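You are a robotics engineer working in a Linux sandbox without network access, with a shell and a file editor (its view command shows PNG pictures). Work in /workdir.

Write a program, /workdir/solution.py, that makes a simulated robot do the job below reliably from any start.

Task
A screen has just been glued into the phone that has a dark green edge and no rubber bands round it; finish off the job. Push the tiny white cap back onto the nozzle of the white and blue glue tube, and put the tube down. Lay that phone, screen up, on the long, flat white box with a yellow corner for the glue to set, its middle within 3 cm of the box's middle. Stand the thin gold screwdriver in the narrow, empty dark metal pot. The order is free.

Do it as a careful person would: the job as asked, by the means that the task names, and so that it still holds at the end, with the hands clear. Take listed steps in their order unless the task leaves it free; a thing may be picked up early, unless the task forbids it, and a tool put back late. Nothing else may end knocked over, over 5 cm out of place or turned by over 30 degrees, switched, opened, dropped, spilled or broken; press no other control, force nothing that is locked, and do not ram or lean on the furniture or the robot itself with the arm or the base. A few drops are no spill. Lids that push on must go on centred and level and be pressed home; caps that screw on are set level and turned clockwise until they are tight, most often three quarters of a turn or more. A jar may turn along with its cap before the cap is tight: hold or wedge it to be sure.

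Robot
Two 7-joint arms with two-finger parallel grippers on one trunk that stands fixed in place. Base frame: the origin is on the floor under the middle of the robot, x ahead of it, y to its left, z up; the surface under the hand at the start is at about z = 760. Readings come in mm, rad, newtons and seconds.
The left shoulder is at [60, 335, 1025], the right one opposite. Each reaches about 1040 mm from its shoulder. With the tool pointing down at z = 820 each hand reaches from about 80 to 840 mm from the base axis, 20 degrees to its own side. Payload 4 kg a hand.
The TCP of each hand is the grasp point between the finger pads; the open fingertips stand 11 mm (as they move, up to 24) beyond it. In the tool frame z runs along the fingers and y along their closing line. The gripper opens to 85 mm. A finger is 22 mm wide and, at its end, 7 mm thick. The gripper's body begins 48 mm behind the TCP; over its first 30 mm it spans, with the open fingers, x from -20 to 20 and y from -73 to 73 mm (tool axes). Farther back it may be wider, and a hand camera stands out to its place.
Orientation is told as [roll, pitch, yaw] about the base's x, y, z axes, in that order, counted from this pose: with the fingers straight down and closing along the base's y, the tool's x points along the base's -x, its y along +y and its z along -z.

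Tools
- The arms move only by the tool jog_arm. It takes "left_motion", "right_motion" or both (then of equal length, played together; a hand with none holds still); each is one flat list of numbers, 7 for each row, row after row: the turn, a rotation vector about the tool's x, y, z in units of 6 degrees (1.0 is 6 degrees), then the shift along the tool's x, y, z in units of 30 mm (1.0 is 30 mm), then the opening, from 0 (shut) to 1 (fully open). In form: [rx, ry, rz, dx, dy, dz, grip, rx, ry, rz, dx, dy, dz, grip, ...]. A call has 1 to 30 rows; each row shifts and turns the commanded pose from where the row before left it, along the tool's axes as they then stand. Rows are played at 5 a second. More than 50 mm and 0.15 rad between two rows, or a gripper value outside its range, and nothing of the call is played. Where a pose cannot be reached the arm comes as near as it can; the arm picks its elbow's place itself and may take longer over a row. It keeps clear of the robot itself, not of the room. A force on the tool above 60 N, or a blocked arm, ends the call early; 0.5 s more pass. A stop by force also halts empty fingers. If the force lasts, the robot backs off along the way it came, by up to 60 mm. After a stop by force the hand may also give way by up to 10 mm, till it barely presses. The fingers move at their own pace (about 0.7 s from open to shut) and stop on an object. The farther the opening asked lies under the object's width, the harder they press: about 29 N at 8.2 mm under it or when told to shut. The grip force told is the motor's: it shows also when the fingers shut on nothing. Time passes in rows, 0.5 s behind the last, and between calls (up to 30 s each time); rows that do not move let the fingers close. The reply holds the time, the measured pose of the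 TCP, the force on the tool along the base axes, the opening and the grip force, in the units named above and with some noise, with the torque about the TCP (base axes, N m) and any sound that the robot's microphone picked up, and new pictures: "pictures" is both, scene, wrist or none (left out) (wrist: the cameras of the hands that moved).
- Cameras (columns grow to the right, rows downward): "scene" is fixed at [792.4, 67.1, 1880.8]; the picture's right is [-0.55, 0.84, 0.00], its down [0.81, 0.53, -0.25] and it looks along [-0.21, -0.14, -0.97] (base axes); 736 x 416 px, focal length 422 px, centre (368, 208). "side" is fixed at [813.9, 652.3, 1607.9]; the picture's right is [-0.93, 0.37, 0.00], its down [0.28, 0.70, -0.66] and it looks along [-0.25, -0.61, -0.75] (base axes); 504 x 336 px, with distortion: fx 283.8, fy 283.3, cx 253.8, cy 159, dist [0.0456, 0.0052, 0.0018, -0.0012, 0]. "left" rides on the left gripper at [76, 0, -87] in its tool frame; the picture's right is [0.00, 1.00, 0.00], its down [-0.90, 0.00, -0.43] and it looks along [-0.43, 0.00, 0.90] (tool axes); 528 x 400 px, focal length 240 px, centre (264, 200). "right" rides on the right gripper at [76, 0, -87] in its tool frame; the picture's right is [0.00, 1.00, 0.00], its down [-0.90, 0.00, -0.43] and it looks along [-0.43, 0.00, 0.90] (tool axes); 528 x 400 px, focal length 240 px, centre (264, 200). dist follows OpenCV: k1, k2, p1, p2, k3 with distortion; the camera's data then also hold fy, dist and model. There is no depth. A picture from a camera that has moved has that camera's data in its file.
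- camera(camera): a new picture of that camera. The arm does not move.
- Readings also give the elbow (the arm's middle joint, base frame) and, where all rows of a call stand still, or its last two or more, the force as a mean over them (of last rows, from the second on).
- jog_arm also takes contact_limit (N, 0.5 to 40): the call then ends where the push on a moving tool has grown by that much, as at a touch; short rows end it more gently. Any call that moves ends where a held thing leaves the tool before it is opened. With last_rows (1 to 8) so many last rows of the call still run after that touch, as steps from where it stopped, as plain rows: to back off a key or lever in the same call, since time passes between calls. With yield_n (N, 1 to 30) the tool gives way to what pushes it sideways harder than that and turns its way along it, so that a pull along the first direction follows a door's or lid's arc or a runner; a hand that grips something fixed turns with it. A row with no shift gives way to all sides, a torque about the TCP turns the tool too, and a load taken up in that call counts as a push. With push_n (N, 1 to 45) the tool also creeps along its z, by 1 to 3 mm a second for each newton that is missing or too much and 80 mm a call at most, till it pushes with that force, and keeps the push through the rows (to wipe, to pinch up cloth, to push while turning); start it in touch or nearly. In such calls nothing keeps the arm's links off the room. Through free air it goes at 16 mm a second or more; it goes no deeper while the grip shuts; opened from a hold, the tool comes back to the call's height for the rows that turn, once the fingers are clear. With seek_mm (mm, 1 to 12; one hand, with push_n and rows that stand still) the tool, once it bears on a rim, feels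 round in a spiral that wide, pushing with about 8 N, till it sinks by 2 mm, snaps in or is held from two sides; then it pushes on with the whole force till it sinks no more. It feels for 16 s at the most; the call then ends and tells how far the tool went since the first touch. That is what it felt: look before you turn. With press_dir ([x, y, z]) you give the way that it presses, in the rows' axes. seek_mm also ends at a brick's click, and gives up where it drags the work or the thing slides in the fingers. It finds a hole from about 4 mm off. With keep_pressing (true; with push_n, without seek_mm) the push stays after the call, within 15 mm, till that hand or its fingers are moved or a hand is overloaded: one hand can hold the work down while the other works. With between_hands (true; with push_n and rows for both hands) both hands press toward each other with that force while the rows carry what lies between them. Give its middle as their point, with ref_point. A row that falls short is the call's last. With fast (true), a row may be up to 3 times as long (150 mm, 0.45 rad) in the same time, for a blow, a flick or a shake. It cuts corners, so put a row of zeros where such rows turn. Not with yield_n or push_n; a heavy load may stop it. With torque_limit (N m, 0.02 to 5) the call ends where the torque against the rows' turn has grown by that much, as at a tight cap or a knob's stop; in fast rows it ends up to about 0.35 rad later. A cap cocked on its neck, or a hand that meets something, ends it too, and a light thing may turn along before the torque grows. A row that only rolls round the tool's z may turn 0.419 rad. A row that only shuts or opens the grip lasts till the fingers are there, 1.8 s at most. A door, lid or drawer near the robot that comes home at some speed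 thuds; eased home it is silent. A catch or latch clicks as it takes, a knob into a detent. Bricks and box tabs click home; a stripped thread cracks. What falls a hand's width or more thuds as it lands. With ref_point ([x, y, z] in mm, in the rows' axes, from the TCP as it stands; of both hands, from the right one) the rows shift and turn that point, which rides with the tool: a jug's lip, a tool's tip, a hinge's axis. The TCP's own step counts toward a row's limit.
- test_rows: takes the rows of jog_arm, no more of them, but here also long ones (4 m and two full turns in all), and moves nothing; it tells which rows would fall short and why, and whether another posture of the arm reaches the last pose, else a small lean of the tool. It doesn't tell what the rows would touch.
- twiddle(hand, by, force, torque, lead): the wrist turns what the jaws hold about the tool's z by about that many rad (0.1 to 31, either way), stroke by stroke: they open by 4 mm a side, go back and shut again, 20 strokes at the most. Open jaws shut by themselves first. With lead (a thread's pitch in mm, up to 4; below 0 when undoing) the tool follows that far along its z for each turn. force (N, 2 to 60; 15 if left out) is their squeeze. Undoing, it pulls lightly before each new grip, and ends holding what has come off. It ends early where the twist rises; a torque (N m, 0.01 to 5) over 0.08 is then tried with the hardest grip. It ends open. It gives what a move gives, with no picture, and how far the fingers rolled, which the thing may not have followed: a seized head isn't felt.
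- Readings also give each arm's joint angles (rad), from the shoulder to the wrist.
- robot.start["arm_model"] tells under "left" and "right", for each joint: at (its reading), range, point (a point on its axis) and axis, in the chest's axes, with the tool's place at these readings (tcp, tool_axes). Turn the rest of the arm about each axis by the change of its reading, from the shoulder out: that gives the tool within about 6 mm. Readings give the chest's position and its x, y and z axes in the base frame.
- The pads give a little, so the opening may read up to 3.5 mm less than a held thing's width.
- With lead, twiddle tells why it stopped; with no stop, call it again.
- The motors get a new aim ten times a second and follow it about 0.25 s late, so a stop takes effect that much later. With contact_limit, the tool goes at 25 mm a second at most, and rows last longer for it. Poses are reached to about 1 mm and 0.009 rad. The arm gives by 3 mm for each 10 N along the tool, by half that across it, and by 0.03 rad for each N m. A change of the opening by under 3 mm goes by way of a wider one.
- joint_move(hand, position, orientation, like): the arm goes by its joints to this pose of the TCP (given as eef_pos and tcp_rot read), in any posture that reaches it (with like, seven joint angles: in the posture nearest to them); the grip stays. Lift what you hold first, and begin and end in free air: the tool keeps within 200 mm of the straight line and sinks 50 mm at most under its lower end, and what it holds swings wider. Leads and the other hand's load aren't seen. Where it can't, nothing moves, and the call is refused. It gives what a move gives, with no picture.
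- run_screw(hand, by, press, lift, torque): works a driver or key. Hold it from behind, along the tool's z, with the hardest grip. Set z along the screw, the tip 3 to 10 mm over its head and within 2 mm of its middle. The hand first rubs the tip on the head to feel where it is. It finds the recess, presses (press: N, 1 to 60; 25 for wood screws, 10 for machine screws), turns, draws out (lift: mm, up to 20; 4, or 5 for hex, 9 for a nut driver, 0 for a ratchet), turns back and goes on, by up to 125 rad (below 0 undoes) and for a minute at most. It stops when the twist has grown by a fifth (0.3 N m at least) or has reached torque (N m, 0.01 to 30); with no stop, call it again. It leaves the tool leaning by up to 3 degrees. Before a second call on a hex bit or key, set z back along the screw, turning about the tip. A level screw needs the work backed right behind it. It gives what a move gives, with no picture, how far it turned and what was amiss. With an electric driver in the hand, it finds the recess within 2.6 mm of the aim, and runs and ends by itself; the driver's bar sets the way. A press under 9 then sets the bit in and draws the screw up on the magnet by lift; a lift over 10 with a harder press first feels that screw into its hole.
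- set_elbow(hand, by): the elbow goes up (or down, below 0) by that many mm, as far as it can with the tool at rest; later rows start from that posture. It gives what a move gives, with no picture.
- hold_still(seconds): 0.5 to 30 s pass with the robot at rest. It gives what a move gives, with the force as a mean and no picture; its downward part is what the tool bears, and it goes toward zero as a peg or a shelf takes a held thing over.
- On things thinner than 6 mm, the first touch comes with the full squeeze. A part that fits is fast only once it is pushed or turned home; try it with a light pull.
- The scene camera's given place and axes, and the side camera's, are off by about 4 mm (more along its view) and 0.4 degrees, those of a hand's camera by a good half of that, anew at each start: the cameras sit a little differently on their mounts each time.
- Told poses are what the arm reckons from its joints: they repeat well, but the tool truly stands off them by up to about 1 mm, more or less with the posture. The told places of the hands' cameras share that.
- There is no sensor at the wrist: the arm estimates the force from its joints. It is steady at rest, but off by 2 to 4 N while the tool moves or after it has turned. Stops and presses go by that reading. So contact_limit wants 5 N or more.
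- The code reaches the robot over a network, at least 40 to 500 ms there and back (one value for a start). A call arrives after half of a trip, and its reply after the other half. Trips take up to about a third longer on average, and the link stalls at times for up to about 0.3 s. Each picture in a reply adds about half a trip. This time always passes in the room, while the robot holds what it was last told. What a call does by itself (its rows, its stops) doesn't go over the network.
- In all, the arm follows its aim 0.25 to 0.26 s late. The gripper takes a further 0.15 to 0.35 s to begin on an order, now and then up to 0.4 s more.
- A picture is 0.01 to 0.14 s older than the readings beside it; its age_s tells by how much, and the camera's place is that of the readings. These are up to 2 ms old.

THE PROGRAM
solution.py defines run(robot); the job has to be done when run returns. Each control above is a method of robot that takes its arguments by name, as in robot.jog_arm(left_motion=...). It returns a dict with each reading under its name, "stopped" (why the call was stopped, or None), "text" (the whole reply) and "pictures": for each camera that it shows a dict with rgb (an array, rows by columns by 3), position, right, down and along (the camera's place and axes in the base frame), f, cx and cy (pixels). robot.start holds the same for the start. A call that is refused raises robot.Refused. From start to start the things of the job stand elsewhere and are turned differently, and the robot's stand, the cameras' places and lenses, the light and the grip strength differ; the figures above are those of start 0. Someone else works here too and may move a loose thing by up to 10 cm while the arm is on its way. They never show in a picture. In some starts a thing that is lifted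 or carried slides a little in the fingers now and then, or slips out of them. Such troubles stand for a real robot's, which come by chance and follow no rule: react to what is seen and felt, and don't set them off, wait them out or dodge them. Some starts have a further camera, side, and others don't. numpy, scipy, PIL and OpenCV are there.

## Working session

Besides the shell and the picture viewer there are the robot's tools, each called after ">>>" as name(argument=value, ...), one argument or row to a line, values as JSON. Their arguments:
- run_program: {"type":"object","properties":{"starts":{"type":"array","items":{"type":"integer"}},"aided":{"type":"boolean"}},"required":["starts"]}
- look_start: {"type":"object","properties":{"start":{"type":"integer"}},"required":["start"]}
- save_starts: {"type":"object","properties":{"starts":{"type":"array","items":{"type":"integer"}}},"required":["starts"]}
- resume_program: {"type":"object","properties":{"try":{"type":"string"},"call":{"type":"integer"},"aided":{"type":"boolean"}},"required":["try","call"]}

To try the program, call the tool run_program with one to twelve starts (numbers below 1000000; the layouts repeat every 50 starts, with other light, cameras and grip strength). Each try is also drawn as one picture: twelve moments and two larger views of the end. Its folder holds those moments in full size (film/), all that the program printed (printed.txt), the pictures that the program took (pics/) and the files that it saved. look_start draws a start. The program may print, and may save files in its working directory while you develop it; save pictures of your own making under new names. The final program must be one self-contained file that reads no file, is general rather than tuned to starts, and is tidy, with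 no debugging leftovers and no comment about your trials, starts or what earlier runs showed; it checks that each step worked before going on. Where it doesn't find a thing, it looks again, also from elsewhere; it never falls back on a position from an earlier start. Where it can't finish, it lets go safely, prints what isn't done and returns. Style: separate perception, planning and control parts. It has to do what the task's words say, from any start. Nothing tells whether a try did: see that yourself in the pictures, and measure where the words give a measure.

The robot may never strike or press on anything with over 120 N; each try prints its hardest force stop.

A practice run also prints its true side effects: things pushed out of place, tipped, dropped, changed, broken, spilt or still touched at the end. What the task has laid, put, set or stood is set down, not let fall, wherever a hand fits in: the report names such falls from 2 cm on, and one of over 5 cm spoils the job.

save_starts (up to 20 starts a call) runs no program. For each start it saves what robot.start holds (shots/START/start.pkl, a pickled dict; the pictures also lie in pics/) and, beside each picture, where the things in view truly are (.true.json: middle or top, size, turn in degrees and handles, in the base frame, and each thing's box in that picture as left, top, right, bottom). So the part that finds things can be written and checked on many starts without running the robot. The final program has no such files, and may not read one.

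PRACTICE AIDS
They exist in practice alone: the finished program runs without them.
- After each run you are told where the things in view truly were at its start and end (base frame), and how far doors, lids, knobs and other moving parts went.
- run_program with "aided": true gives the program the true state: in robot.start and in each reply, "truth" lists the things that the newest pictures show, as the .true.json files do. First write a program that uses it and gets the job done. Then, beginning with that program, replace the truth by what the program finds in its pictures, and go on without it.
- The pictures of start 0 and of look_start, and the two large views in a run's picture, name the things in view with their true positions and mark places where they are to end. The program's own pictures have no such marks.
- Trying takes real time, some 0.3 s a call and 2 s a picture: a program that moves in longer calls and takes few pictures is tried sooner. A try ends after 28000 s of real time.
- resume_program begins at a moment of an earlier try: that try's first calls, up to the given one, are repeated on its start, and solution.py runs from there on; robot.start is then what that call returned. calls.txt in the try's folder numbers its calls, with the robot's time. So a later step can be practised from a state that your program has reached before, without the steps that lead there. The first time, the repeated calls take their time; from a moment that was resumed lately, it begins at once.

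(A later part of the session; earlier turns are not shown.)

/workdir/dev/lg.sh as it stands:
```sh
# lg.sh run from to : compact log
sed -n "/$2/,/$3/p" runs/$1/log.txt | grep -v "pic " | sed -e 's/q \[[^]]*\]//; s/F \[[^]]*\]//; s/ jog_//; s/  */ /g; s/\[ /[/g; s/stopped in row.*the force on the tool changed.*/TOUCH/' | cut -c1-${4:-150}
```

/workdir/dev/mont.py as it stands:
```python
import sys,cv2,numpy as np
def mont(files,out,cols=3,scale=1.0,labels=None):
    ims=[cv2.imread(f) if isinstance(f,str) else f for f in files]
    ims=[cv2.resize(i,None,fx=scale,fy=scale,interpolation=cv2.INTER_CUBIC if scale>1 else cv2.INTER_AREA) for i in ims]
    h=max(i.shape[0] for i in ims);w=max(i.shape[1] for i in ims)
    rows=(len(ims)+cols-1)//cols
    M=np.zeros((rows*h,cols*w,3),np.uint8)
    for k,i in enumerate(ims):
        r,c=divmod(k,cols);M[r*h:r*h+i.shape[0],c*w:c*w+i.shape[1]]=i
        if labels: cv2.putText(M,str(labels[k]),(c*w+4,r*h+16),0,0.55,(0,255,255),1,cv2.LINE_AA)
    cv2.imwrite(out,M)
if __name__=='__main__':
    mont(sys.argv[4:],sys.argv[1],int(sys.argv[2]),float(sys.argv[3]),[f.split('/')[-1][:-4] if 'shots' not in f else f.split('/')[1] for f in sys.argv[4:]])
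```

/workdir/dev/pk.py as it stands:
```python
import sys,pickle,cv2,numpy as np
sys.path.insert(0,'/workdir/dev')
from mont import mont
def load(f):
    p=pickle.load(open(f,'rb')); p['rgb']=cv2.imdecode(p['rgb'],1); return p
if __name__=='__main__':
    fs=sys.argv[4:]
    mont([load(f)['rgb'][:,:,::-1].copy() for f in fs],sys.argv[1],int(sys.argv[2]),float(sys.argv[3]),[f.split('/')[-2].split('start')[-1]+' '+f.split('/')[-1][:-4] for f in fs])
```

>>> run_program(
  starts=[68,69,70,71,72,73,74,75,76,77,78,79],
  aided=true,
)

```text
start 68: the program ran to its end; ended at 380 s after 166 calls; force stops 0; side effects: none; picture: runs/028_start68/film.png
truly, at the start (base frame, mm): glue tube middle [699.0, -111.0, 768.0], turned -90.0 degrees; green phone middle [723.0, 234.0, 764.0], turned -90.0 degrees; screen box middle [692.0, 419.0, 769.0], turned -167.0 degrees; pentalobe screwdriver middle [620.0, 136.0, 764.0], turned 67.0 degrees; steel pot middle [837.0, -86.0, 795.0], turned -85.0 degrees; glue cap middle [680.0, -200.0, 769.0], turned -90.0 degrees; watch display middle [670.0, -330.0, 764.0], turned -90.0 degrees
truly, at the end (base frame, mm): glue tube middle [699.0, -106.0, 768.0], turned -95.0 degrees; green phone middle [691.0, 421.0, 782.0], turned -167.0 degrees; screen box middle [692.0, 419.0, 769.0], turned -167.0 degrees; pentalobe screwdriver middle [831.0, -83.0, 814.0], turned 129.0 degrees; steel pot middle [837.0, -86.0, 795.0], turned -85.0 degrees; watch display middle [670.0, -330.0, 764.0], turned -90.0 degrees; board brush middle [700.0, -550.0, 766.0], turned 0.0 degrees; glue cap middle [639.0, -100.0, 774.0], turned -97.0 degrees
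truly, parts that move: booster volt dial turns from 0 (shut) to 270 (open) degrees: 0 at the start, 0 to 0 on the way, 0 at the end; solder sucker plunger slides from 0 (shut) to 24 (open) mm: -0 at the start, -0 to -0 on the way, -0 at the end
Trying again: the screwdriver did not go down into the pot.
The job is done.

start 69: the program ran to its end; ended at 1542 s after 641 calls; force stops 0; side effects: none; picture: runs/028_start69/film.png
truly, at the start (base frame, mm): glue tube middle [699.0, -111.0, 768.0], turned -90.0 degrees; green phone middle [726.0, 16.0, 764.0], turned -90.0 degrees; screen box middle [682.0, 257.0, 769.0], turned -87.0 degrees; pentalobe screwdriver middle [816.0, -148.0, 764.0], turned 6.0 degrees; steel pot middle [593.0, -106.0, 795.0], turned -59.0 degrees; watch display middle [670.0, -330.0, 764.0], turned -90.0 degrees; glue cap middle [680.0, -200.0, 769.0], turned -90.0 degrees
truly, at the end (base frame, mm): glue tube middle [701.0, -110.0, 768.0], turned -90.0 degrees; green phone middle [685.0, 259.0, 782.0], turned -87.0 degrees; screen box middle [682.0, 257.0, 769.0], turned -87.0 degrees; pentalobe screwdriver middle [596.0, -107.0, 812.0], turned -13.0 degrees; steel pot middle [593.0, -106.0, 795.0], turned -59.0 degrees; watch display middle [670.0, -330.0, 764.0], turned -90.0 degrees; board brush middle [700.0, -550.0, 766.0], turned 0.0 degrees
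truly, parts that move: solder sucker plunger slides from 0 (shut) to 24 (open) mm: -0 at the start, -0 to -0 on the way, -0 at the end; booster volt dial turns from 0 (shut) to 270 (open) degrees: 0 at the start, 0 to 0 on the way, 0 at the end
Trying again: the cap is not in the fingers.
Trying again: the cap was not found.
Trying again: the cap was not found.
Trying again: the cap was not found.
Trying again: the cap was not found.
Trying again: the cap was not found.
Trying again: the cap was not found.
Trying again: the cap was not found.
Not done: the cap is not on the tube.

start 70: the program ran to its end; ended at 233 s after 108 calls; force stops 0; side effects: none; picture: runs/028_start70/film.png
truly, at the start (base frame, mm): glue tube middle [649.0, -111.0, 768.0], turned -90.0 degrees; green phone middle [708.0, 53.0, 764.0], turned -90.0 degrees; screen box middle [625.0, 367.0, 769.0], turned -140.0 degrees; pentalobe screwdriver middle [532.0, -68.0, 764.0], turned -103.0 degrees; steel pot middle [759.0, -237.0, 795.0], turned -28.0 degrees; glue cap middle [630.0, -200.0, 769.0], turned -90.0 degrees; watch display middle [620.0, -330.0, 764.0], turned -90.0 degrees
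truly, at the end (base frame, mm): glue tube middle [648.0, -112.0, 768.0], turned -91.0 degrees; green phone middle [625.0, 367.0, 782.0], turned 41.0 degrees; screen box middle [625.0, 367.0, 769.0], turned -140.0 degrees; pentalobe screwdriver middle [758.0, -231.0, 814.0], turned 102.0 degrees; steel pot middle [759.0, -237.0, 795.0], turned -28.0 degrees; watch display middle [620.0, -330.0, 764.0], turned -90.0 degrees; board brush middle [650.0, -550.0, 766.0], turned 0.0 degrees; glue cap middle [589.0, -111.0, 774.0], turned -92.0 degrees; connector board middle [703.0, -660.0, 766.0], turned -6.0 degrees; camera parts box middle [700.0, -675.0, 772.0], turned -10.0 degrees; booster volt dial middle [565.0, 789.0, 778.0], turned to 0.0 degrees (shut 0.0, open 270.0)
truly, parts that move: solder sucker plunger slides from 0 (shut) to 24 (open) mm: -0 at the start, -0 to -0 on the way, -0 at the end; parts box lid turns from 0 (shut) to 110 (open) degrees: -0 at the start, -0 to -0 on the way, -0 at the end; booster volt dial turns from 0 (shut) to 270 (open) degrees: 0 at the start, 0 to 0 on the way, 0 at the end
The job is done.

start 71: the program ran to its end; ended at 365 s after 144 calls; force stops 0; side effects: none; picture: runs/028_start71/film.png
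truly, at the start (base frame, mm): glue tube middle [749.0, -161.0, 768.0], turned -90.0 degrees; green phone middle [869.0, -51.0, 764.0], turned -90.0 degrees; screen box middle [741.0, 334.0, 769.0], turned -62.0 degrees; pentalobe screwdriver middle [697.0, -70.0, 764.0], turned -57.0 degrees; steel pot middle [811.0, -226.0, 795.0], turned 106.0 degrees
truly, at the end (base frame, mm): glue tube middle [746.0, -159.0, 768.0], turned -90.0 degrees; green phone middle [741.0, 337.0, 782.0], turned -63.0 degrees; screen box middle [741.0, 334.0, 769.0], turned -62.0 degrees; pentalobe screwdriver middle [809.0, -223.0, 814.0], turned 163.0 degrees; steel pot middle [811.0, -226.0, 795.0], turned 106.0 degrees; watch display middle [720.0, -380.0, 764.0], turned -90.0 degrees; board brush middle [750.0, -600.0, 766.0], turned 0.0 degrees; glue cap middle [686.0, -158.0, 774.0], turned -89.0 degrees
truly, parts that move: booster volt dial turns from 0 (shut) to 270 (open) degrees: 0 at the start, 0 to 0 on the way, 0 at the end; solder sucker plunger slides from 0 (shut) to 24 (open) mm: -0 at the start, -0 to -0 on the way, -0 at the end
The job is done.

start 72: the program ran to its end; ended at 225 s after 105 calls; force stops 0; side effects: none; picture: runs/028_start72/film.png
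truly, at the start (base frame, mm): glue tube middle [700.0, -61.0, 768.0], turned -90.0 degrees; green phone middle [763.0, 121.0, 764.0], turned -90.0 degrees; screen box middle [743.0, 319.0, 769.0], turned -42.0 degrees; pentalobe screwdriver middle [667.0, 74.0, 764.0], turned -70.0 degrees; steel pot middle [825.0, -26.0, 795.0], turned -35.0 degrees; glue cap middle [680.0, -150.0, 769.0], turned -90.0 degrees
truly, at the end (base frame, mm): glue tube middle [699.0, -62.0, 768.0], turned -91.0 degrees; green phone middle [744.0, 316.0, 782.0], turned -42.0 degrees; screen box middle [743.0, 319.0, 769.0], turned -42.0 degrees; pentalobe screwdriver middle [823.0, -33.0, 814.0], turned -119.0 degrees; steel pot middle [825.0, -26.0, 795.0], turned -35.0 degrees; board brush middle [700.0, -500.0, 766.0], turned 0.0 degrees; watch display middle [670.0, -280.0, 764.0], turned -90.0 degrees; camera parts box middle [750.0, -625.0, 772.0], turned -10.0 degrees
truly, parts that move: solder sucker plunger slides from 0 (shut) to 24 (open) mm: -0 at the start, -0 to -0 on the way, -0 at the end; parts box lid turns from 0 (shut) to 110 (open) degrees: -0 at the start, -0 to -0 on the way, -0 at the end
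The job is done.

start 73: the program ran to its end; ended at 347 s after 142 calls; force stops 0; side effects: none; picture: runs/028_start73/film.png
truly, at the start (base frame, mm): glue tube middle [750.0, -111.0, 768.0], turned -90.0 degrees; green phone middle [848.0, 32.0, 764.0], turned -90.0 degrees; screen box middle [710.0, 456.0, 769.0], turned -173.0 degrees; pentalobe screwdriver middle [865.0, -119.0, 764.0], turned 7.0 degrees; steel pot middle [701.0, -402.0, 795.0], turned 106.0 degrees
truly, at the end (base frame, mm): glue tube middle [750.0, -111.0, 768.0], turned -92.0 degrees; green phone middle [709.0, 456.0, 782.0], turned 7.0 degrees; screen box middle [710.0, 456.0, 769.0], turned -173.0 degrees; pentalobe screwdriver middle [699.0, -403.0, 814.0], turned 156.0 degrees; steel pot middle [701.0, -402.0, 795.0], turned 106.0 degrees; watch display middle [720.0, -330.0, 764.0], turned -90.0 degrees; board brush middle [750.0, -549.0, 766.0], turned 0.0 degrees
truly, parts that move: solder sucker plunger slides from 0 (shut) to 24 (open) mm: -0 at the start, -0 to -0 on the way, -0 at the end; booster volt dial turns from 0 (shut) to 270 (open) degrees: 0 at the start, 0 to 0 on the way, 0 at the end
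The job is done.

start 74: the program ran to its end; ended at 308 s after 128 calls; force stops 0; side effects: none; picture: runs/028_start74/film.png
truly, at the start (base frame, mm): glue tube middle [699.0, -111.0, 768.0], turned -90.0 degrees; green phone middle [818.0, 12.0, 764.0], turned -90.0 degrees; screen box middle [645.0, 237.0, 769.0], turned -82.0 degrees; pentalobe screwdriver middle [669.0, -13.0, 764.0], turned -57.0 degrees; steel pot middle [811.0, -487.0, 795.0], turned -91.0 degrees
truly, at the end (base frame, mm): glue tube middle [701.0, -106.0, 768.0], turned -93.0 degrees; green phone middle [646.0, 238.0, 782.0], turned -82.0 degrees; screen box middle [645.0, 237.0, 769.0], turned -82.0 degrees; pentalobe screwdriver middle [812.0, -482.0, 813.0], turned 98.0 degrees; steel pot middle [811.0, -487.0, 795.0], turned -91.0 degrees; watch display middle [670.0, -330.0, 764.0], turned -90.0 degrees; board brush middle [700.0, -550.0, 766.0], turned 0.0 degrees
truly, parts that move: solder sucker plunger slides from 0 (shut) to 24 (open) mm: -0 at the start, -0 to -0 on the way, -0 at the end; booster volt dial turns from 0 (shut) to 270 (open) degrees: 0 at the start, 0 to 0 on the way, 0 at the end
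The job is done.

start 75: the program ran to its end; ended at 241 s after 103 calls; force stops 0; side effects: none; picture: runs/028_start75/film.png
truly, at the start (base frame, mm): glue tube middle [650.0, -111.0, 768.0], turned -90.0 degrees; green phone middle [733.0, 84.0, 764.0], turned -90.0 degrees; screen box middle [673.0, 389.0, 769.0], turned 54.0 degrees; pentalobe screwdriver middle [594.0, 92.0, 764.0], turned 47.0 degrees; steel pot middle [760.0, -98.0, 795.0], turned 57.0 degrees; glue cap middle [630.0, -200.0, 769.0], turned -90.0 degrees; watch display middle [620.0, -330.0, 764.0], turned -90.0 degrees
truly, at the end (base frame, mm): glue tube middle [651.0, -111.0, 768.0], turned -91.0 degrees; green phone middle [674.0, 389.0, 782.0], turned -126.0 degrees; screen box middle [673.0, 389.0, 769.0], turned 54.0 degrees; pentalobe screwdriver middle [757.0, -103.0, 813.0], turned -109.0 degrees; steel pot middle [760.0, -98.0, 795.0], turned 57.0 degrees; watch display middle [620.0, -330.0, 764.0], turned -90.0 degrees; board brush middle [650.0, -549.0, 766.0], turned 0.0 degrees; glue cap middle [591.0, -111.0, 774.0], turned -94.0 degrees; connector board middle [703.0, -659.0, 766.0], turned -6.0 degrees; camera parts box middle [700.0, -675.0, 772.0], turned -10.0 degrees; camera module middle [697.0, -691.0, 767.0], turned -14.0 degrees; booster volt dial middle [564.0, 789.0, 778.0], turned to 0.0 degrees (shut 0.0, open 270.0)
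truly, parts that move: booster volt dial turns from 0 (shut) to 270 (open) degrees: 0 at the start, 0 to 0 on the way, 0 at the end; solder sucker plunger slides from 0 (shut) to 24 (open) mm: -0 at the start, -0 to -0 on the way, -0 at the end
The job is done.

start 76: the program ran to its end; ended at 361 s after 163 calls; force stops 0; side effects: none; picture: runs/028_start76/film.png
truly, at the start (base frame, mm): glue tube middle [649.0, -161.0, 768.0], turned -90.0 degrees; green phone middle [602.0, -41.0, 764.0], turned -90.0 degrees; screen box middle [616.0, 348.0, 769.0], turned -56.0 degrees; pentalobe screwdriver middle [750.0, 82.0, 764.0], turned 95.0 degrees; steel pot middle [764.0, -178.0, 795.0], turned -85.0 degrees; glue cap middle [630.0, -250.0, 769.0], turned -90.0 degrees; watch display middle [620.0, -380.0, 764.0], turned -90.0 degrees
truly, at the end (base frame, mm): glue tube middle [668.0, -161.0, 768.0], turned -91.0 degrees; green phone middle [615.0, 347.0, 782.0], turned -56.0 degrees; screen box middle [616.0, 348.0, 769.0], turned -56.0 degrees; pentalobe screwdriver middle [764.0, -176.0, 814.0], turned 65.0 degrees; steel pot middle [764.0, -178.0, 795.0], turned -85.0 degrees; watch display middle [620.0, -380.0, 764.0], turned -90.0 degrees; board brush middle [650.0, -600.0, 766.0], turned 0.0 degrees; glue cap middle [608.0, -161.0, 774.0], turned -90.0 degrees; booster volt dial middle [565.0, 739.0, 778.0], turned to 0.0 degrees (shut 0.0, open 270.0); battery booster middle [660.0, 765.0, 807.0], turned -90.0 degrees
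truly, parts that move: booster volt dial turns from 0 (shut) to 270 (open) degrees: 0 at the start, 0 to 0 on the way, 0 at the end; solder sucker plunger slides from 0 (shut) to 24 (open) mm: -0 at the start, -0 to -0 on the way, -0 at the end; booster power button slides from 0 (shut) to 2 (open) mm: -0 at the start, -0 to -0 on the way, -0 at the end
Trying again: the right hand has no clear way.
Trying again: the phone is not in the fingers.
Trying again: the phone is not where it was.
The job is done.

start 77: the program ran to its end; ended at 282 s after 126 calls; force stops 0; side effects: none; picture: runs/028_start77/film.png
truly, at the start (base frame, mm): glue tube middle [749.0, -111.0, 768.0], turned -90.0 degrees; green phone middle [877.0, 79.0, 764.0], turned -90.0 degrees; screen box middle [812.0, 423.0, 769.0], turned -71.0 degrees; pentalobe screwdriver middle [742.0, 25.0, 764.0], turned -91.0 degrees; steel pot middle [662.0, -390.0, 795.0], turned 77.0 degrees; glue cap middle [730.0, -200.0, 769.0], turned -90.0 degrees
truly, at the end (base frame, mm): glue tube middle [748.0, -109.0, 768.0], turned -91.0 degrees; green phone middle [812.0, 425.0, 782.0], turned -59.0 degrees; screen box middle [812.0, 423.0, 769.0], turned -71.0 degrees; pentalobe screwdriver middle [661.0, -393.0, 812.0], turned -104.0 degrees; steel pot middle [662.0, -390.0, 795.0], turned 77.0 degrees; watch display middle [720.0, -330.0, 764.0], turned -90.0 degrees; board brush middle [750.0, -550.0, 766.0], turned 0.0 degrees
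truly, parts that move: solder sucker plunger slides from 0 (shut) to 24 (open) mm: -0 at the start, -0 to -0 on the way, -0 at the end; booster volt dial turns from 0 (shut) to 270 (open) degrees: 0 at the start, 0 to 0 on the way, 0 at the end
The job is done.

start 78: the program ran to its end; ended at 1464 s after 514 calls; force stops 0; side effects: none; picture: runs/028_start78/film.png
truly, at the start (base frame, mm): glue tube middle [650.0, -111.0, 768.0], turned -90.0 degrees; green phone middle [613.0, 8.0, 764.0], turned -90.0 degrees; screen box middle [692.0, 446.0, 769.0], turned -163.0 degrees; pentalobe screwdriver middle [569.0, 148.0, 764.0], turned -119.0 degrees; steel pot middle [762.0, -123.0, 795.0], turned -147.0 degrees; glue cap middle [630.0, -200.0, 769.0], turned -90.0 degrees; watch display middle [620.0, -330.0, 764.0], turned -90.0 degrees
truly, at the end (base frame, mm): glue tube middle [650.0, -130.0, 768.0], turned -91.0 degrees; green phone middle [690.0, 444.0, 782.0], turned -163.0 degrees; screen box middle [692.0, 446.0, 769.0], turned -163.0 degrees; pentalobe screwdriver middle [766.0, -125.0, 814.0], turned -91.0 degrees; steel pot middle [762.0, -123.0, 795.0], turned -147.0 degrees; watch display middle [620.0, -330.0, 764.0], turned -90.0 degrees; board brush middle [650.0, -549.0, 766.0], turned 0.0 degrees; connector board middle [703.0, -659.0, 766.0], turned -6.0 degrees; camera parts box middle [700.0, -675.0, 772.0], turned -10.0 degrees; camera module middle [697.0, -691.0, 767.0], turned -14.0 degrees; booster volt dial middle [564.0, 789.0, 778.0], turned to 0.0 degrees (shut 0.0, open 270.0)
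truly, parts that move: solder sucker plunger slides from 0 (shut) to 24 (open) mm: -0 at the start, -0 to -0 on the way, -0 at the end; booster volt dial turns from 0 (shut) to 270 (open) degrees: 0 at the start, 0 to 0 on the way, 0 at the end; parts box lid turns from 0 (shut) to 110 (open) degrees: -0 at the start, -0 to -0 on the way, -0 at the end
Trying again: the cap is not in the fingers.
Trying again: the cap is not in the fingers.
Trying again: the cap was not found.
Trying again: the phone is not in the fingers.
solution.py:1849: RuntimeWarning: invalid value encountered in arccos
  if nm=='pick': d=f"{a[0].thing.name} {a[0].side} lean {np.degrees(np.arccos(-a[0].tool[2,2])):.0f}"
Trying again: the cap was not found.
Trying again: the cap was not found.
Trying again: the cap was not found.
Trying again: the cap was not found.
Trying again: the cap was not found.
Not done: the cap is not on the tube.

start 79: the program ran to its end; ended at 294 s after 119 calls; force stops 0; side effects: none; picture: runs/028_start79/film.png
truly, at the start (base frame, mm): glue tube middle [650.0, -61.0, 768.0], turned -90.0 degrees; green phone middle [759.0, 130.0, 764.0], turned -90.0 degrees; screen box middle [779.0, 382.0, 769.0], turned -23.0 degrees; pentalobe screwdriver middle [619.0, 226.0, 764.0], turned 84.0 degrees; steel pot middle [707.0, -418.0, 795.0], turned -11.0 degrees; glue cap middle [630.0, -150.0, 769.0], turned -90.0 degrees; watch display middle [620.0, -280.0, 764.0], turned -90.0 degrees
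truly, at the end (base frame, mm): glue tube middle [648.0, -61.0, 768.0], turned -91.0 degrees; green phone middle [780.0, 380.0, 782.0], turned -23.0 degrees; screen box middle [779.0, 382.0, 769.0], turned -23.0 degrees; pentalobe screwdriver middle [708.0, -419.0, 814.0], turned 141.0 degrees; steel pot middle [707.0, -418.0, 795.0], turned -11.0 degrees; board brush middle [650.0, -500.0, 766.0], turned 0.0 degrees; watch display middle [620.0, -280.0, 764.0], turned -90.0 degrees; connector board middle [703.0, -610.0, 766.0], turned -6.0 degrees; camera parts box middle [700.0, -625.0, 772.0], turned -10.0 degrees; camera module middle [697.0, -641.0, 767.0], turned -14.0 degrees
truly, parts that move: solder sucker plunger slides from 0 (shut) to 24 (open) mm: -0 at the start, -0 to -0 on the way, -0 at the end; pull-out tray slides from 0 (shut) to 800 (open) mm: 0 at the start, 0 to 0 on the way, 0 at the end
The job is done.
```

```bash
cd /workdir; cat /tmp/ts_first.txt | tail -20; sh dev/lg.sh 028_start69 ^CAP_TUBE ^SURVEY 190 | head -40
```

```text
24 surveys; time 11.1 edge [-4, -2, 0, 4, 6, 8, 12]
tube 24 err [ 1.   0.4  0.  -0.4] [1.2 1.  0.  0.3] true min/med [0.86 0.37] [0.9  0.42] false [(0.61, 0.18, '18/000', [742, -109, 768]), (0.61, 0.19, '5/000_', [741, -109, 768])]
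cap 24 err [0.3 0.4 0.  0. ] [0.8 0.8 0.  0. ] true min/med [0.88 0.23] [0.92 0.33] false [(0.69, 0.08, '7/000_', [713, -237, 765]), (0.83, 0.07, '14/000', [640, -347, 765])]
driver 23 err [0.9 0.2 0.  0.1] [0.9 1.5 0.  0.9] true min/med [0.6  0.17] [0.71 0.23] false [(0.52, 0.0, '4/000_', [767, 326, 764]), (0.49, 0.03, '2/000_', [749, -96, 764])]
    BAD 1 20/000 [1. 6. 0.] -1 up00
phone 24 err [ 0.1 -0.   0.  -0. ] [1.1 0.9 0.  0.2] true min/med [0.75 0.38] [0.95 0.54] false [(0.68, 0.27, '2/000_', [883, 120, 764]), (0.68, 0.31, '23/000', [889, -10, 764])]
box 24 err [1.1 0.2 0.  0.2] [1.4 0.9 0.  0.4] true min/med [0.79 0.28] [0.93 0.38] false [(0.69, 0.24, '4/000_', [798, 382, 769]), (0.76, 0.23, '10/000', [767, 307, 769])]
pot 24 err [ 0.4 -0.5  0.   0. ] [1.3 1.2 0.  0. ] true min/med [0.76 0.18] [0.87 0.35] false [(0.5, 0.21, '12/000', [620, -377, 795]), (0.52, 0.21, '6/000_', [618, -376, 795])]
Counter({'watch': 24, 'brush': 22, 'parts': 20})
on yes [] no [(0.28, '22/000'), (0.28, '9/000_'), (0.29, '27/000'), (0.31, '15/000')]
in yes [] no []
CAP_TUBE 
PICK tube left lean 20
 55 l [699.8 -110.1 844.8] gap 56.4 
 . find_again tube [701. -111. 768.] err [1.6 0.4 0. ] yaw -179/-180 tilt 6/84 0.93 0.47 0.0
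 57 l [699.7 -110.3 808.9] gap 56.4 
 . find_again tube [700. -111. 768.] err [1.2 0.2 0. ] yaw -180/-180 tilt 6/84 0.92 0.47 0.0
 60 l [699.2 -110.9 784.6] gap 56.4 
 62 l [699.6 -110.8 785.7] gap 36.7 
 64 l [698.7 -110.7 819.3] gap 36.7 [tube [-0. 0. -0.] y-90.0 t84]
 66 l [755.8 -25.9 846.9] gap 36.7 [tube [-1. 0. -0.] y-84.0 t75]
PICK cap right lean 0
 70 r [680.5 -199.5 844.5] gap 23.5 [tube [-1. -0. -0.] y-84.0 t75]
 . find_again cap [680. -200. 769.] err [0. 0.4 0. ] yaw -0/-0 tilt 90/0 0.98 0.35 0.0
 72 r [680.4 -199.6 809.6] gap 23.5 [tube [-1. 0. -0.] y-84.0 t75]
 . find_again cap [680. -200. 769.] err [-0.2 0.3 0. ] yaw -0/-0 tilt 90/0 0.98 0.25 0.0
 74 r [680.2 -200.1 785.7] gap 23.5 [tube [-1. 0. -0.] y-84.0 t75]
 76 r [680.2 -200.1 785.7] gap 10.8 [tube [-1. 0. -0.] y-84.0 t75]
 78 r [679.9 -200. 820.7] gap 10.8 [tube [-1. 0. -0.] y-84.0 t75] [cap [-1. -0. 0.] y-90.0 t1]
 81 r [657.9 -124.1 872.2] gap 10.8 [tube [-1. 0. -0.] y-84.0 t75] [cap [-0. -0. 0.] y-91.0 t34]
 83 r [641.7 -74.8 867.3] gap 0.0 [tube [-1. 0. -0.] y-84.0 t75] [cap [29. 35. 206.] y-94.0 t103] heard: thud stopped in row 6 (right hand): the held thing left the tool; the commanded pose 
RECOVER the cap is not in the fingers
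 87 r [547.5 -244.5 929.9] gap 0.0 [tube [-0. 0. -0.] y-84.0 t75]
 88 hold_still
 91 r [440.2 -432.4 1000.6] gap 0.0 [tube [-0. 0. -0.] y-84.0 t75]
 93 r [440.1 -432.3 1000.5] gap 85.2 [tube [-0. 0. -0.] y-84.0 t75]
 96 r join [439.2 -429.8 1000.1] gap 85.2 [tube [-0. 0. -0.] y-84.0 t75]
PUT 
 100 l [759. 419.9 813.7] gap 36.7 [tube [-1. -0. -0.] y-91.0 t84]
 102 l [759.7 419.5 785.8] gap 36.7 [tube [-0. 1. -0.] y-91.0 t84]
 104 l [758.7 419.4 783.9] gap 56.4 
 106 l [759. 419.6 843.9] gap 56.4 
 110 l [440.6 429.6 1000.3] gap 56.4 
 111 l [440.7 429.6 1000.3] gap 85.2 
 114 l join [440. 429.9 999.6] gap 85.2 
SURVEY 
CAP_TUBE 
RECOVER the cap was not found
SURVEY 
CAP_TUBE 
RECOVER the cap was not found
```

```bash
cd /workdir; grep -n "^[A-Z]" runs/028_start78/log.txt | head -24 | tr '\n' ';'; echo; sh dev/lg.sh 028_start78 ^CAP_TUBE ^STAND_DRIVER 190 | grep -v "^ [0-9]* [lr] \[[^]]*\] gap 8[45].[0-9] *$" | head -90
```

```text
3:SURVEY ;27:CAP_TUBE ;28:PICK tube left lean 15;39:PICK cap right lean 0;51:RECOVER the cap is not in the fingers;55:PUT ;63:SURVEY ;88:CAP_TUBE ;89:INSPECT ;93:PICK tube left lean 15;108:PICK cap right lean 5;120:RECOVER the cap is not in the fingers;125:PUT ;134:SURVEY ;188:CAP_TUBE ;189:RECOVER the cap was not found;190:SURVEY ;246:RETURN_TUBE ;247:PICK tube left lean 15;257:PUT ;262:STAND_DRIVER ;263:PICK driver right lean 30;294:LAY_PHONE ;295:PICK phone left lean 0;
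CAP_TUBE 
PICK tube left lean 15
 57 l [651.5 -112. 844.9] gap 56.4 
 . find_again tube [649. -111. 768.] err [-0.9 0.4 0. ] yaw -179/-180 tilt 6/84 0.93 0.49 2.0
 59 l [649. -109.9 809.5] gap 56.4 
 . find_again tube [649. -110. 768.] err [-0.7 0.8 0. ] yaw -179/-180 tilt 6/84 0.92 0.46 2.0
 62 l [649.4 -110.3 785.2] gap 56.4 
 64 l [649.5 -110.5 785.7] gap 36.8 
 66 l [649.1 -110.7 820. ] gap 36.8 [tube [0. 0. 0.] y-90.0 t84]
 70 l [675.7 -43.3 835.8] gap 36.8 [tube [1. -0. 0.] y-26.0 t61]
PICK cap right lean 0
 74 r [630.9 -201.6 844.9] gap 23.6 [tube [0. 1. 0.] y-26.0 t61]
 . find_again cap [631. -201. 769.] err [0.8 -0.8 0. ] yaw -0/-0 tilt 90/0 0.98 0.28 0.0
 76 r [631. -201.6 809.3] gap 23.6 [tube [0. 1. 0.] y-26.0 t61]
 . find_again cap [631. -200. 769.] err [0.5 -0.4 0. ] yaw -0/-0 tilt 90/0 0.98 0.24 0.0
 80 r [630.6 -200.6 785.2] gap 23.6 [tube [-0. -0. 0.] y-27.0 t61]
 81 r [630.6 -200.6 785.3] gap 10.8 [tube [-0. -0. 0.] y-27.0 t61]
 84 r [630.5 -201. 820.5] gap 10.8 [tube [-0. -0. 0.] y-27.0 t61] [cap [-0. -1. 0.] y-90.0 t1]
 86 r [625.4 -173.4 851.1] gap 10.8 [tube [0. 1. 0.] y-27.0 t61] [cap [-1. -1. -0.] y-65.0 t31]
 88 r [624.4 -167.4 859. ] gap 0.0 [tube [1. -0. -0.] y-27.0 t61] [cap [-12. 19. 91.] y-54.0 t94] heard: thud stopped in row 5 (right hand): the held thing left the tool; the commanded pose 
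RECOVER the cap is not in the fingers
 92 r [440.7 -428.6 1001.8] gap 0.0 [tube [1. 0. -0.] y-27.0 t61]
 94 r [440.9 -428.4 1001.7] gap 85.2 [tube [1. 0. -0.] y-27.0 t61]
 98 r join [439.6 -429.9 999.8] gap 85.2 [tube [1. 0. -0.] y-27.0 t61]
PUT 
 104 l [709.3 31.2 813.2] gap 36.8 [tube [1. 0. -0.] y180.0 t84]
 107 l [709.3 29.5 786. ] gap 36.8 [tube [1. 0. 0.] y180.0 t84]
 108 l [709.2 30. 784.6] gap 56.4 
 111 l [708.9 29.3 844.7] gap 56.4 
 115 l [439.4 430. 1000.5] gap 56.4 
 120 l join [439.9 430. 1000.1] gap 85.2 
SURVEY 
 135 l join [439.4 430.2 999.5] gap 85.2 
 149 r join [440. -430.1 999.8] gap 85.2 
 . cap_is_on on [710. 28. 768.] err [1.4 -1. 0. ] yaw 89/89 tilt 6/84 0.35 0.0
 = edge 519.0 capped False potted False missing [] clutter 3 mount {'left': [4.3, 0.8, 1.5], 'right': [-1.6, -1.2, 0.7]}
 = box [690. 445. 769.] err [-2. -1. 0.] yaw 18/-163 tilt 0/0
 = phone [614. 7. 764.] err [0.6 -1.2 0. ] yaw 90/-90 tilt 0/0
 = tube [710. 28. 768.] err [1.4 -1. 0. ] yaw 89/89 tilt 6/84
 = pot [764. -124. 795.] err [1.9 -1. 0. ] yaw -0/-147 tilt 0/0
 = driver [570. 148. 764.] err [0.7 0. 0. ] yaw 62/61 tilt 0/0
 = cap [675. -141. 765.] err [0.6 -1. 0. ] yaw -137/37 tilt 5/93
CAP_TUBE 
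INSPECT 
 . find_again cap [675. -140. 765.] err [0.6 -0.1 0. ] yaw -138/37 tilt 5/93 0.95 0.48 2.83
PICK tube left lean 15
 174 l [712.1 28.3 848.1] gap 56.4 
 175 hold_still
 . find_again tube [708. 28. 768.] err [-0.8 -0.7 0. ] yaw 90/89 tilt 6/84 0.89 0.48 2.0
 178 l [709.2 28.6 810.1] gap 56.4 
 . find_again tube [708. 28. 768.] err [-0.6 -0.5 0. ] yaw 90/89 tilt 6/84 0.77 0.48 2.0
 181 l [709. 28. 785.3] gap 56.4 
 183 l [709.4 28.3 785.8] gap 37.2 
 185 l [709.1 28.1 820. ] gap 37.2 [tube [-1. 0. -0.] y180.0 t84]
 189 l [706.3 31.4 844.6] gap 37.2 [tube [-1. 0. 0.] y-134.0 t87]
 192 l [703.4 35. 819. ] gap 37.2 [tube [-1. -0. -1.] y-91.0 t91]
 195 l set_ [703.6 34.9 819.4] gap 37.2 [tube [-1. -1. -1.] y-91.0 t91] left hand out of reach, approached as far as the arm can: row 1
PICK cap right lean 5
 201 r [676.3 -138.4 842.4] gap 23.6 [tube [-1. -0. -1.] y-91.0 t91]
 . find_again cap [675. -142. 765.] err [1.3 -2.2 0. ] yaw -138/37 tilt 5/93 0.97 0.4 2.83
 203 r [677.7 -140.5 807.8] gap 23.6 [tube [-1. -1. -1.] y-91.0 t91]
 . find_again cap [675. -142. 765.] err [1.4 -1.6 0. ] yaw -138/37 tilt 5/93 0.95 0.34 2.0
 206 r [677.8 -139.7 784.5] gap 23.6 [tube [-1. -1. -1.] y-91.0 t91]
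 208 r [677.8 -138.3 784.7] gap 10.8 [tube [-1. -1. -1.] y-91.0 t91]
 210 r [677.9 -138.8 818. ] gap 10.8 [tube [-1. -1. -1.] y-91.0 t91] [cap [-0. 0. 0.] y-52.0 t94]
 214 r [635.5 -67.8 853.3] gap 10.8 [tube [-1. -1. -1.] y-91.0 t91] [cap [-1. 0. 0.] y20.0 t92]
 217 r [603.9 -13.6 851.9] gap 0.0 [tube [-1. -1. -1.] y-91.0 t91] [cap [384. -2. 36.] y37.0 t107] stopped in row 11 (right hand): the held thing left the tool; the commanded pose is now the
RECOVER the cap is not in the fingers
 222 r [437.9 -428.6 1000.8] gap 0.0 [tube [-1. -1. -1.] y-91.0 t91]
 223 hold_still
 225 r [438.2 -428.4 1000.8] gap 85.2 [tube [-1. -1. -1.] y-91.0 t91]
 228 r join [439.4 -429.8 1000. ] gap 85.2 [tube [-1. -1. -1.] y-91.0 t91]
PUT 
 231 l [706.2 93.2 844.9] gap 37.2 [tube [-1. -0. 0.] y-113.0 t87]
 234 l [708.9 149.7 813.3] gap 37.2 [tube [-1. 0. -1.] y-136.0 t85]
 236 l [709. 150. 785.8] gap 37.2 [tube [-1. 0. -0.] y-136.0 t85]
 238 l [708.6 150. 784.6] gap 56.8 
 241 l [708.7 150.2 844.9] gap 56.8 
 245 l [440.3 430. 1000.4] gap 56.8 
 250 l join [440.3 430. 1000.4] gap 85.2 
SURVEY 
 . cap_is_on on [709. 150. 768.] err [0.9 -1.2 0. ] yaw 135/134 tilt 6/84 0.17 0.0
 310 l join [440.3 430.1 1000. ] gap 85.2 
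 334 r join [440.1 -429.6 1000.1] gap 85.2 
 . cap_is_on on [709. 149. 768.] err [0.8 -1.6 0. ] yaw 135/134 tilt 6/84 0.19 0.0
 . cap_is_on on [709. 149. 768.] err [0.8 -1.6 0. ] yaw 135/134 tilt 6/84 0.19 0.0
 = edge 519.0 capped False potted False missing ['cap'] clutter 3 mount {'left': [4.3, 0.8, 1.5], 'right': [-1.6, -1.2, 0.7]}
 = box [691. 445. 769.] err [-1.4 -1. 0. ] yaw 17/-163 tilt 0/0
 = phone [614. 7. 764.] err [0.6 -1.2 0. ] yaw 90/-90 tilt 0/0
 = tube [709. 149. 768.] err [0.8 -1.6 0. ] yaw 135/134 tilt 6/84
```

```bash
cd /workdir; grep -H "left the tool" runs/0*/log.txt | grep "\[cap" | sed -e 's/q \[[^]]*\]//; s/F \[[^]]*\]//; s/\[tube [^]]*\][^]]*\]//; s/  */ /g; s/stopped.*//' | cut -c1-170; echo; grep -H "left the tool" runs/0*/log.txt | grep -v "\[cap" | sed -e 's/q \[[^]]*\]//; s/F \[[^]]*\]//; s/  */ /g; s/stopped.*//' | cut -c1-170; python3 - <<'E'
import sys,glob
sys.path.insert(0,'/workdir/dev')
from pk import load
for r in ('028_start69','028_start78'):
    last=None
    for f in sorted(glob.glob(f'/workdir/runs/{r}/*.pkl'))[:60]:
        c=load(f)['truth'].get('glue cap'); c=c and tuple(c['centre'])
        if c!=last: print(r,f.split('/')[-1],c); last=c
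E
ls runs/028_start69 | head -20; grep -n "grip_force\|jog" runs/028_start69/calls.txt | sed -n 20,40p | cut -c1-150
```

```text
runs/013_start23/log.txt: 71 r jog_ [ 730. -200.6 823. ] gap 0.0 [cap [13. 43. 39.] y-119.0 t93] heard: thud 
runs/013_start27/log.txt: 67 r jog_ [ 699.9 -171.3 844.5] gap 0.0 [cap [15. 91. 49.] y-154.0 t55] 
runs/013_start8/log.txt: 85 r jog_ [ 629.8 -150. 818.5] gap 0.0 [cap [ 9. -35. 34.] y92.0 t107] 
runs/016_start10/log.txt: 81 r jog_ [ 633.2 -152.4 861.5] gap 0.0 [cap [13. 96. 26.] y-64.0 t11] heard: thud 
runs/019_start8/log.txt: 276 r jog_ [620.1 -56.9 905.9] gap 0.0 [cap [203. 98. 259.] y-32.0 t114] 
runs/020_start6/log.txt: 160 r jog_ [ 629.8 -237.6 827. ] gap 0.0 [cap [ 12. -38. 49.] y-5.0 t107] heard: thud 
runs/024_start27/log.txt: 194 r jog_ [ 677.7 -112.4 823.1] gap 0.0 [cap [101. 33. 18.] y108.0 t93] 
runs/025_start2/log.txt: 117 r jog_ [758.2 -37.6 830.9] gap 10.7 [cap [-1. 1. 1.] y-54.0 t72] 
runs/025_start30/log.txt: 114 r jog_ [743.7 -48.4 830. ] gap 10.6 [cap [-2. 0. 4.] y-82.0 t96] 
runs/028_start69/log.txt: 83 r jog_ [641.7 -74.8 867.3] gap 0.0 [cap [ 29. 35. 206.] y-94.0 t103] heard: thud 
runs/028_start78/log.txt: 88 r jog_ [ 624.4 -167.4 859. ] gap 0.0 [cap [-12. 19. 91.] y-54.0 t94] heard: thud 
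runs/028_start78/log.txt: 217 r jog_ [603.9 -13.6 851.9] gap 0.0 [cap [384. -2. 36.] y37.0 t107] 

runs/013_start14/log.txt: 335 l jog_ [730.2 231. 827.5] gap 0.0 [phone [-26. 14. 42.] y-13.0 t0] 
runs/013_start14/log.txt: 384 l jog_ [710.7 367.7 820.7] gap 36.9 [phone [-7. 13. 30.] y27.0 t16] 
runs/013_start23/log.txt: 376 r jog_ [681. -46.7 898.7] gap 0.0 [tube [ 1. -1. 1.] y10.0 t45] heard: thud 
runs/013_start23/log.txt: 637 r jog_ [779.2 -27.2 814.8] gap 0.0 [phone [-12. -0. 33.] y-130.0 t0] 
runs/013_start23/log.txt: 1017 r jog_ [ 737.6 -171.2 877.8] gap 0.0 [tube [-1. 0. 1.] y-12.0 t15] heard: thud, thud 
runs/016_start12/log.txt: 210 l jog_ [691.7 -36.7 812.9] gap 0.8 [phone [-9. -0. 34.] y-89.0 t0] 
runs/016_start16/log.txt: 185 l jog_ [797.7 332.6 825.2] gap 0.0 [phone [-127. -34. -19.] y-97.0 t14] 
runs/017_start25/log.txt: 219 l jog_ [719.8 156.5 844.2] gap 23.5 [phone [-6. -0. 70.] y-93.0 t0] 
runs/017_start28/log.txt: 198 l jog_ [612. 6.7 810.5] gap 0.0 [phone [ 0. -1. 34.] y-90.0 t0] 
runs/018_start23/log.txt: 265 r jog_ [584.9 -72.8 881.5] gap 0.0 [tube [-1. 0. 1.] y-5.0 t46] heard: thud 
runs/018_start23/log.txt: 888 l jog_ [774.4 206.2 830.2] gap 41.2 [phone [-48. -12. 14.] y-36.0 t0] 
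runs/023_start23/log.txt: 166 l jog_ [733.3 -15.5 820.5] gap 0.0 [tube [-55. 46. 128.] y-148.0 t84] 
runs/025_start23/log.txt: 304 l jog_ [822.3 29.5 813.6] gap 0.0 [phone [-27. -1. 23.] y-75.0 t0] 
runs/025_start27/log.txt: 222 l jog_ [828.4 285.6 820.8] gap 6.4 [phone [ 89. 73. 128.] y-61.0 t0] 
runs/026_start2/log.txt: 251 l jog_ [814.6 156.9 814.2] gap 0.0 [phone [-26. -1. 23.] y-75.0 t0] 
runs/026_start53/log.txt: 292 l jog_ [748.8 241.8 821.4] gap 0.0 [phone [20. 53. 25.] y117.0 t21] 
runs/026_start58/log.txt: 128 l jog_ [655.9 -37.9 821.4] gap 0.0 [tube [18. 20. 38.] y-56.0 t84] 
runs/027_start53/log.txt: 190 l jog_ [765.7 239.6 821.4] gap 0.0 [phone [105. 42. 8.] y-101.0 t16] 
runs/027_start67/log.txt: 203 l jog_ [714.1 193.2 821.6] gap 0.0 [phone [ 3. 28. 53.] y-49.0 t0] 
runs/027_start67/log.txt: 258 l jog_ [685.1 262.8 821.1] gap 0.0 [phone [ 46. -42. 38.] y-76.0 t6] 
runs/028_start76/log.txt: 215 l jog_ [602.6 -43.5 810.3] gap 0.0 [phone [ 2. 2. 35.] y-90.0 t0] 
runs/028_start78/log.txt: 632 l jog_ [612.1 9. 810.6] gap 0.0 [phone [-2. -1. 35.] y-90.0 t0] 
028_start69 000_survey_scene.pkl (680.0, -200.0, 769.0)
028_start69 011_survey_left.pkl (841.0, -110.0, 765.0)
028_start78 000_survey_scene.pkl (630.0, -200.0, 769.0)
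028_start78 011_survey_left.pkl (674.0, -140.0, 765.0)
028_start78 022_survey_left.pkl (985.0, -58.0, 765.0)
000_survey_scene.pkl
001_survey_left.pkl
002_survey_left.pkl
003_survey_left.pkl
004_survey_right.pkl
005_survey_right.pkl
006_survey_right.pkl
007_checktube_left.pkl
008_checktube_left.pkl
009_checkcap_right.pkl
010_checkcap_right.pkl
011_survey_left.pkl
012_survey_left.pkl
013_survey_left.pkl
014_survey_right.pkl
015_survey_right.pkl
016_survey_right.pkl
017_survey_left.pkl
018_survey_left.pkl
019_survey_left.pkl
33:33 81.0 s jog_arm
34:34 83.1 s jog_arm
35:35 86.8 s jog_arm
37:37 90.8 s jog_arm
38:38 93.1 s jog_arm
40:40 100.0 s jog_arm
41:41 102.4 s jog_arm
42:42 104.0 s jog_arm
43:43 106.1 s jog_arm
44:44 109.5 s jog_arm
45:45 111.2 s jog_arm
47:47 117.2 s jog_arm
49:49 119.7 s jog_arm
51:51 122.2 s jog_arm
53:53 124.7 s jog_arm
54:54 127.8 s jog_arm
56:56 130.3 s jog_arm
58:58 132.8 s jog_arm
60:60 135.3 s jog_arm
61:61 148.9 s jog_arm
63:63 151.4 s jog_arm
```

```bash
cd /workdir; sh dev/lg.sh 028_start68 ^STAND_DRIVER ^SURVEY 200 | head -60
```

```text
STAND_DRIVER 
PICK driver left lean 30
 166 l [667.4 34.5 897.5] gap 26.0 
 169 l [637.2 175.9 843.6] gap 26.0 
 . find_again driver [620. 139. 764.] err [0.2 3. 0. ] yaw -114/-113 tilt 0/0 0.89 0.34 2.0
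 171 l [638. 176.8 808.7] gap 26.0 
 . find_again driver [619. 138. 764.] err [-0.6 2.2 0. ] yaw -114/-113 tilt 0/0 0.84 0.33 0.0
 174 l [636.9 176.8 786.5] gap 26.0 
 176 l [637.5 177.4 786.8] gap 7.2 
 177 hold_still
 179 l [636.5 177. 819.2] gap 7.2 [driver [3. 0. 1.] y66.0 t1]
 183 l [675.5 125. 920.5] gap 7.2 [driver [2. -0. 1.] y115.0 t19]
 186 l [625.9 96.9 947.9] gap 7.2 [driver [2. 0. 1.] y177.0 t43]
 189 l [639.8 24.3 961.2] gap 7.2 [driver [2. -0. 3.] y-122.0 t69]
 193 l [822.9 -69.3 950.8] gap 7.2 [driver [4. -0. 5.] y121.0 t93]
 . find_held driver [832. -86. 906.] err [-2.6 4.6 3.9] yaw 120/-59 tilt 87/94 0.2
 195 l [823.1 -70.9 936.9] gap 7.2 [driver [1. 1. 6.] y119.0 t96]
 . find_held driver [833. -89. 892.] err [-2.9 5.2 3.1] yaw 120/-61 tilt 90/96 0.19
 . is_still_there pot [834. -90. 795.] err [-3.3 -3.6 0. ] yaw -0/-85 tilt 0/0 0.97 0.21 0.0
 196 l [822.5 -71.8 938.3] gap 7.2 [driver [-1. 0. 7.] y120.0 t96]
 198 l [824.1 -72.5 927.2] gap 7.2 [driver [-0. 0. 7.] y119.0 t97] TOUCH
RECOVER the screwdriver did not go down into the pot
PUT 
 202 l [646.4 17.7 963.6] gap 7.2 [driver [-1. -0. 8.] y-115.0 t75]
 206 l [610.3 102.4 950.7] gap 7.2 [driver [-1. -1. 8.] y179.0 t51]
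 207 hold_still
 210 l [677. 127.4 922.1] gap 7.2 [driver [-3. 1. 11.] y116.0 t30]
 212 hold_still
 215 l [636.4 182. 815.6] gap 7.2 [driver [-3. 0. 11.] y66.0 t11]
 216 hold_still
 219 l [637.5 180.5 787.2] gap 7.2 [driver [2. 0. 4.] y66.0 t0]
 220 hold_still
 222 l [637.8 180.2 787.4] gap 26.0 
 224 hold_still
 226 l [637.4 179.8 843.5] gap 26.0 
 231 l [440.8 430.4 1000.3] gap 26.0 
 233 l [440.9 430.3 1000.1] gap 85.2 
SURVEY 
STAND_DRIVER 
PICK driver left lean 30
 274 l [544.3 294.1 916.3] gap 25.6 
 277 l [633.2 177.4 842.4] gap 25.6 
 . find_again driver [617. 139. 764.] err [0.6 1.4 0. ] yaw -115/-114 tilt 0/30 0.89 0.32 2.0
 280 l [634.5 178.2 809.7] gap 25.6 
 . find_again driver [617. 141. 764.] err [1.3 3. 0. ] yaw -115/-114 tilt 0/30 0.85 0.31 2.0
 282 l [635.6 179.1 786.6] gap 26.0 
 285 l [635.8 179.6 786.9] gap 8.5 
 286 hold_still
 288 l [635.4 179.8 819.9] gap 8.5 [driver [2. -0. 2.] y66.0 t30]
 292 l [674.9 127.2 920.5] gap 8.5 [driver [2. -1. 2.] y115.0 t36]
 295 l [625.9 99.3 947.9] gap 8.5 [driver [4. -1. 2.] y178.0 t51]
 298 l [637.9 26.9 960.9] gap 7.2 [driver [3. 1. 2.] y-123.0 t78]
 302 l [821.8 -67.1 951.2] gap 7.2 [driver [4. 1. 2.] y130.0 t91]
 . find_held driver [833. -86. 903.] err [-1. 1.3 -0.6] yaw 120/-50 tilt 88/91 0.18
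 303 l [821.7 -66.4 940.2] gap 7.2 [driver [-1. 0. 1.] y128.0 t92]
 . find_held driver [834. -88. 894.] err [0.4 -0.7 -0.5] yaw 120/-52 tilt 91/92 0.18
 . is_still_there pot [834. -87. 795.] err [-3. -0.6 0. ] yaw -0/-85 tilt 0/0 0.98 0.22 0.0
 305 l [822. -65.9 940. ] gap 7.2 [driver [0. 0. -1.] y130.0 t91]
 310 l [821.9 -66.4 860.9] gap 7.2 [driver [0. 0. -0.] y127.0 t91] TOUCH
 . find_held driver [834. -87. 814.] err [-0.2 0.3 -0.3] yaw 120/-52 tilt 90/91 0.05
```

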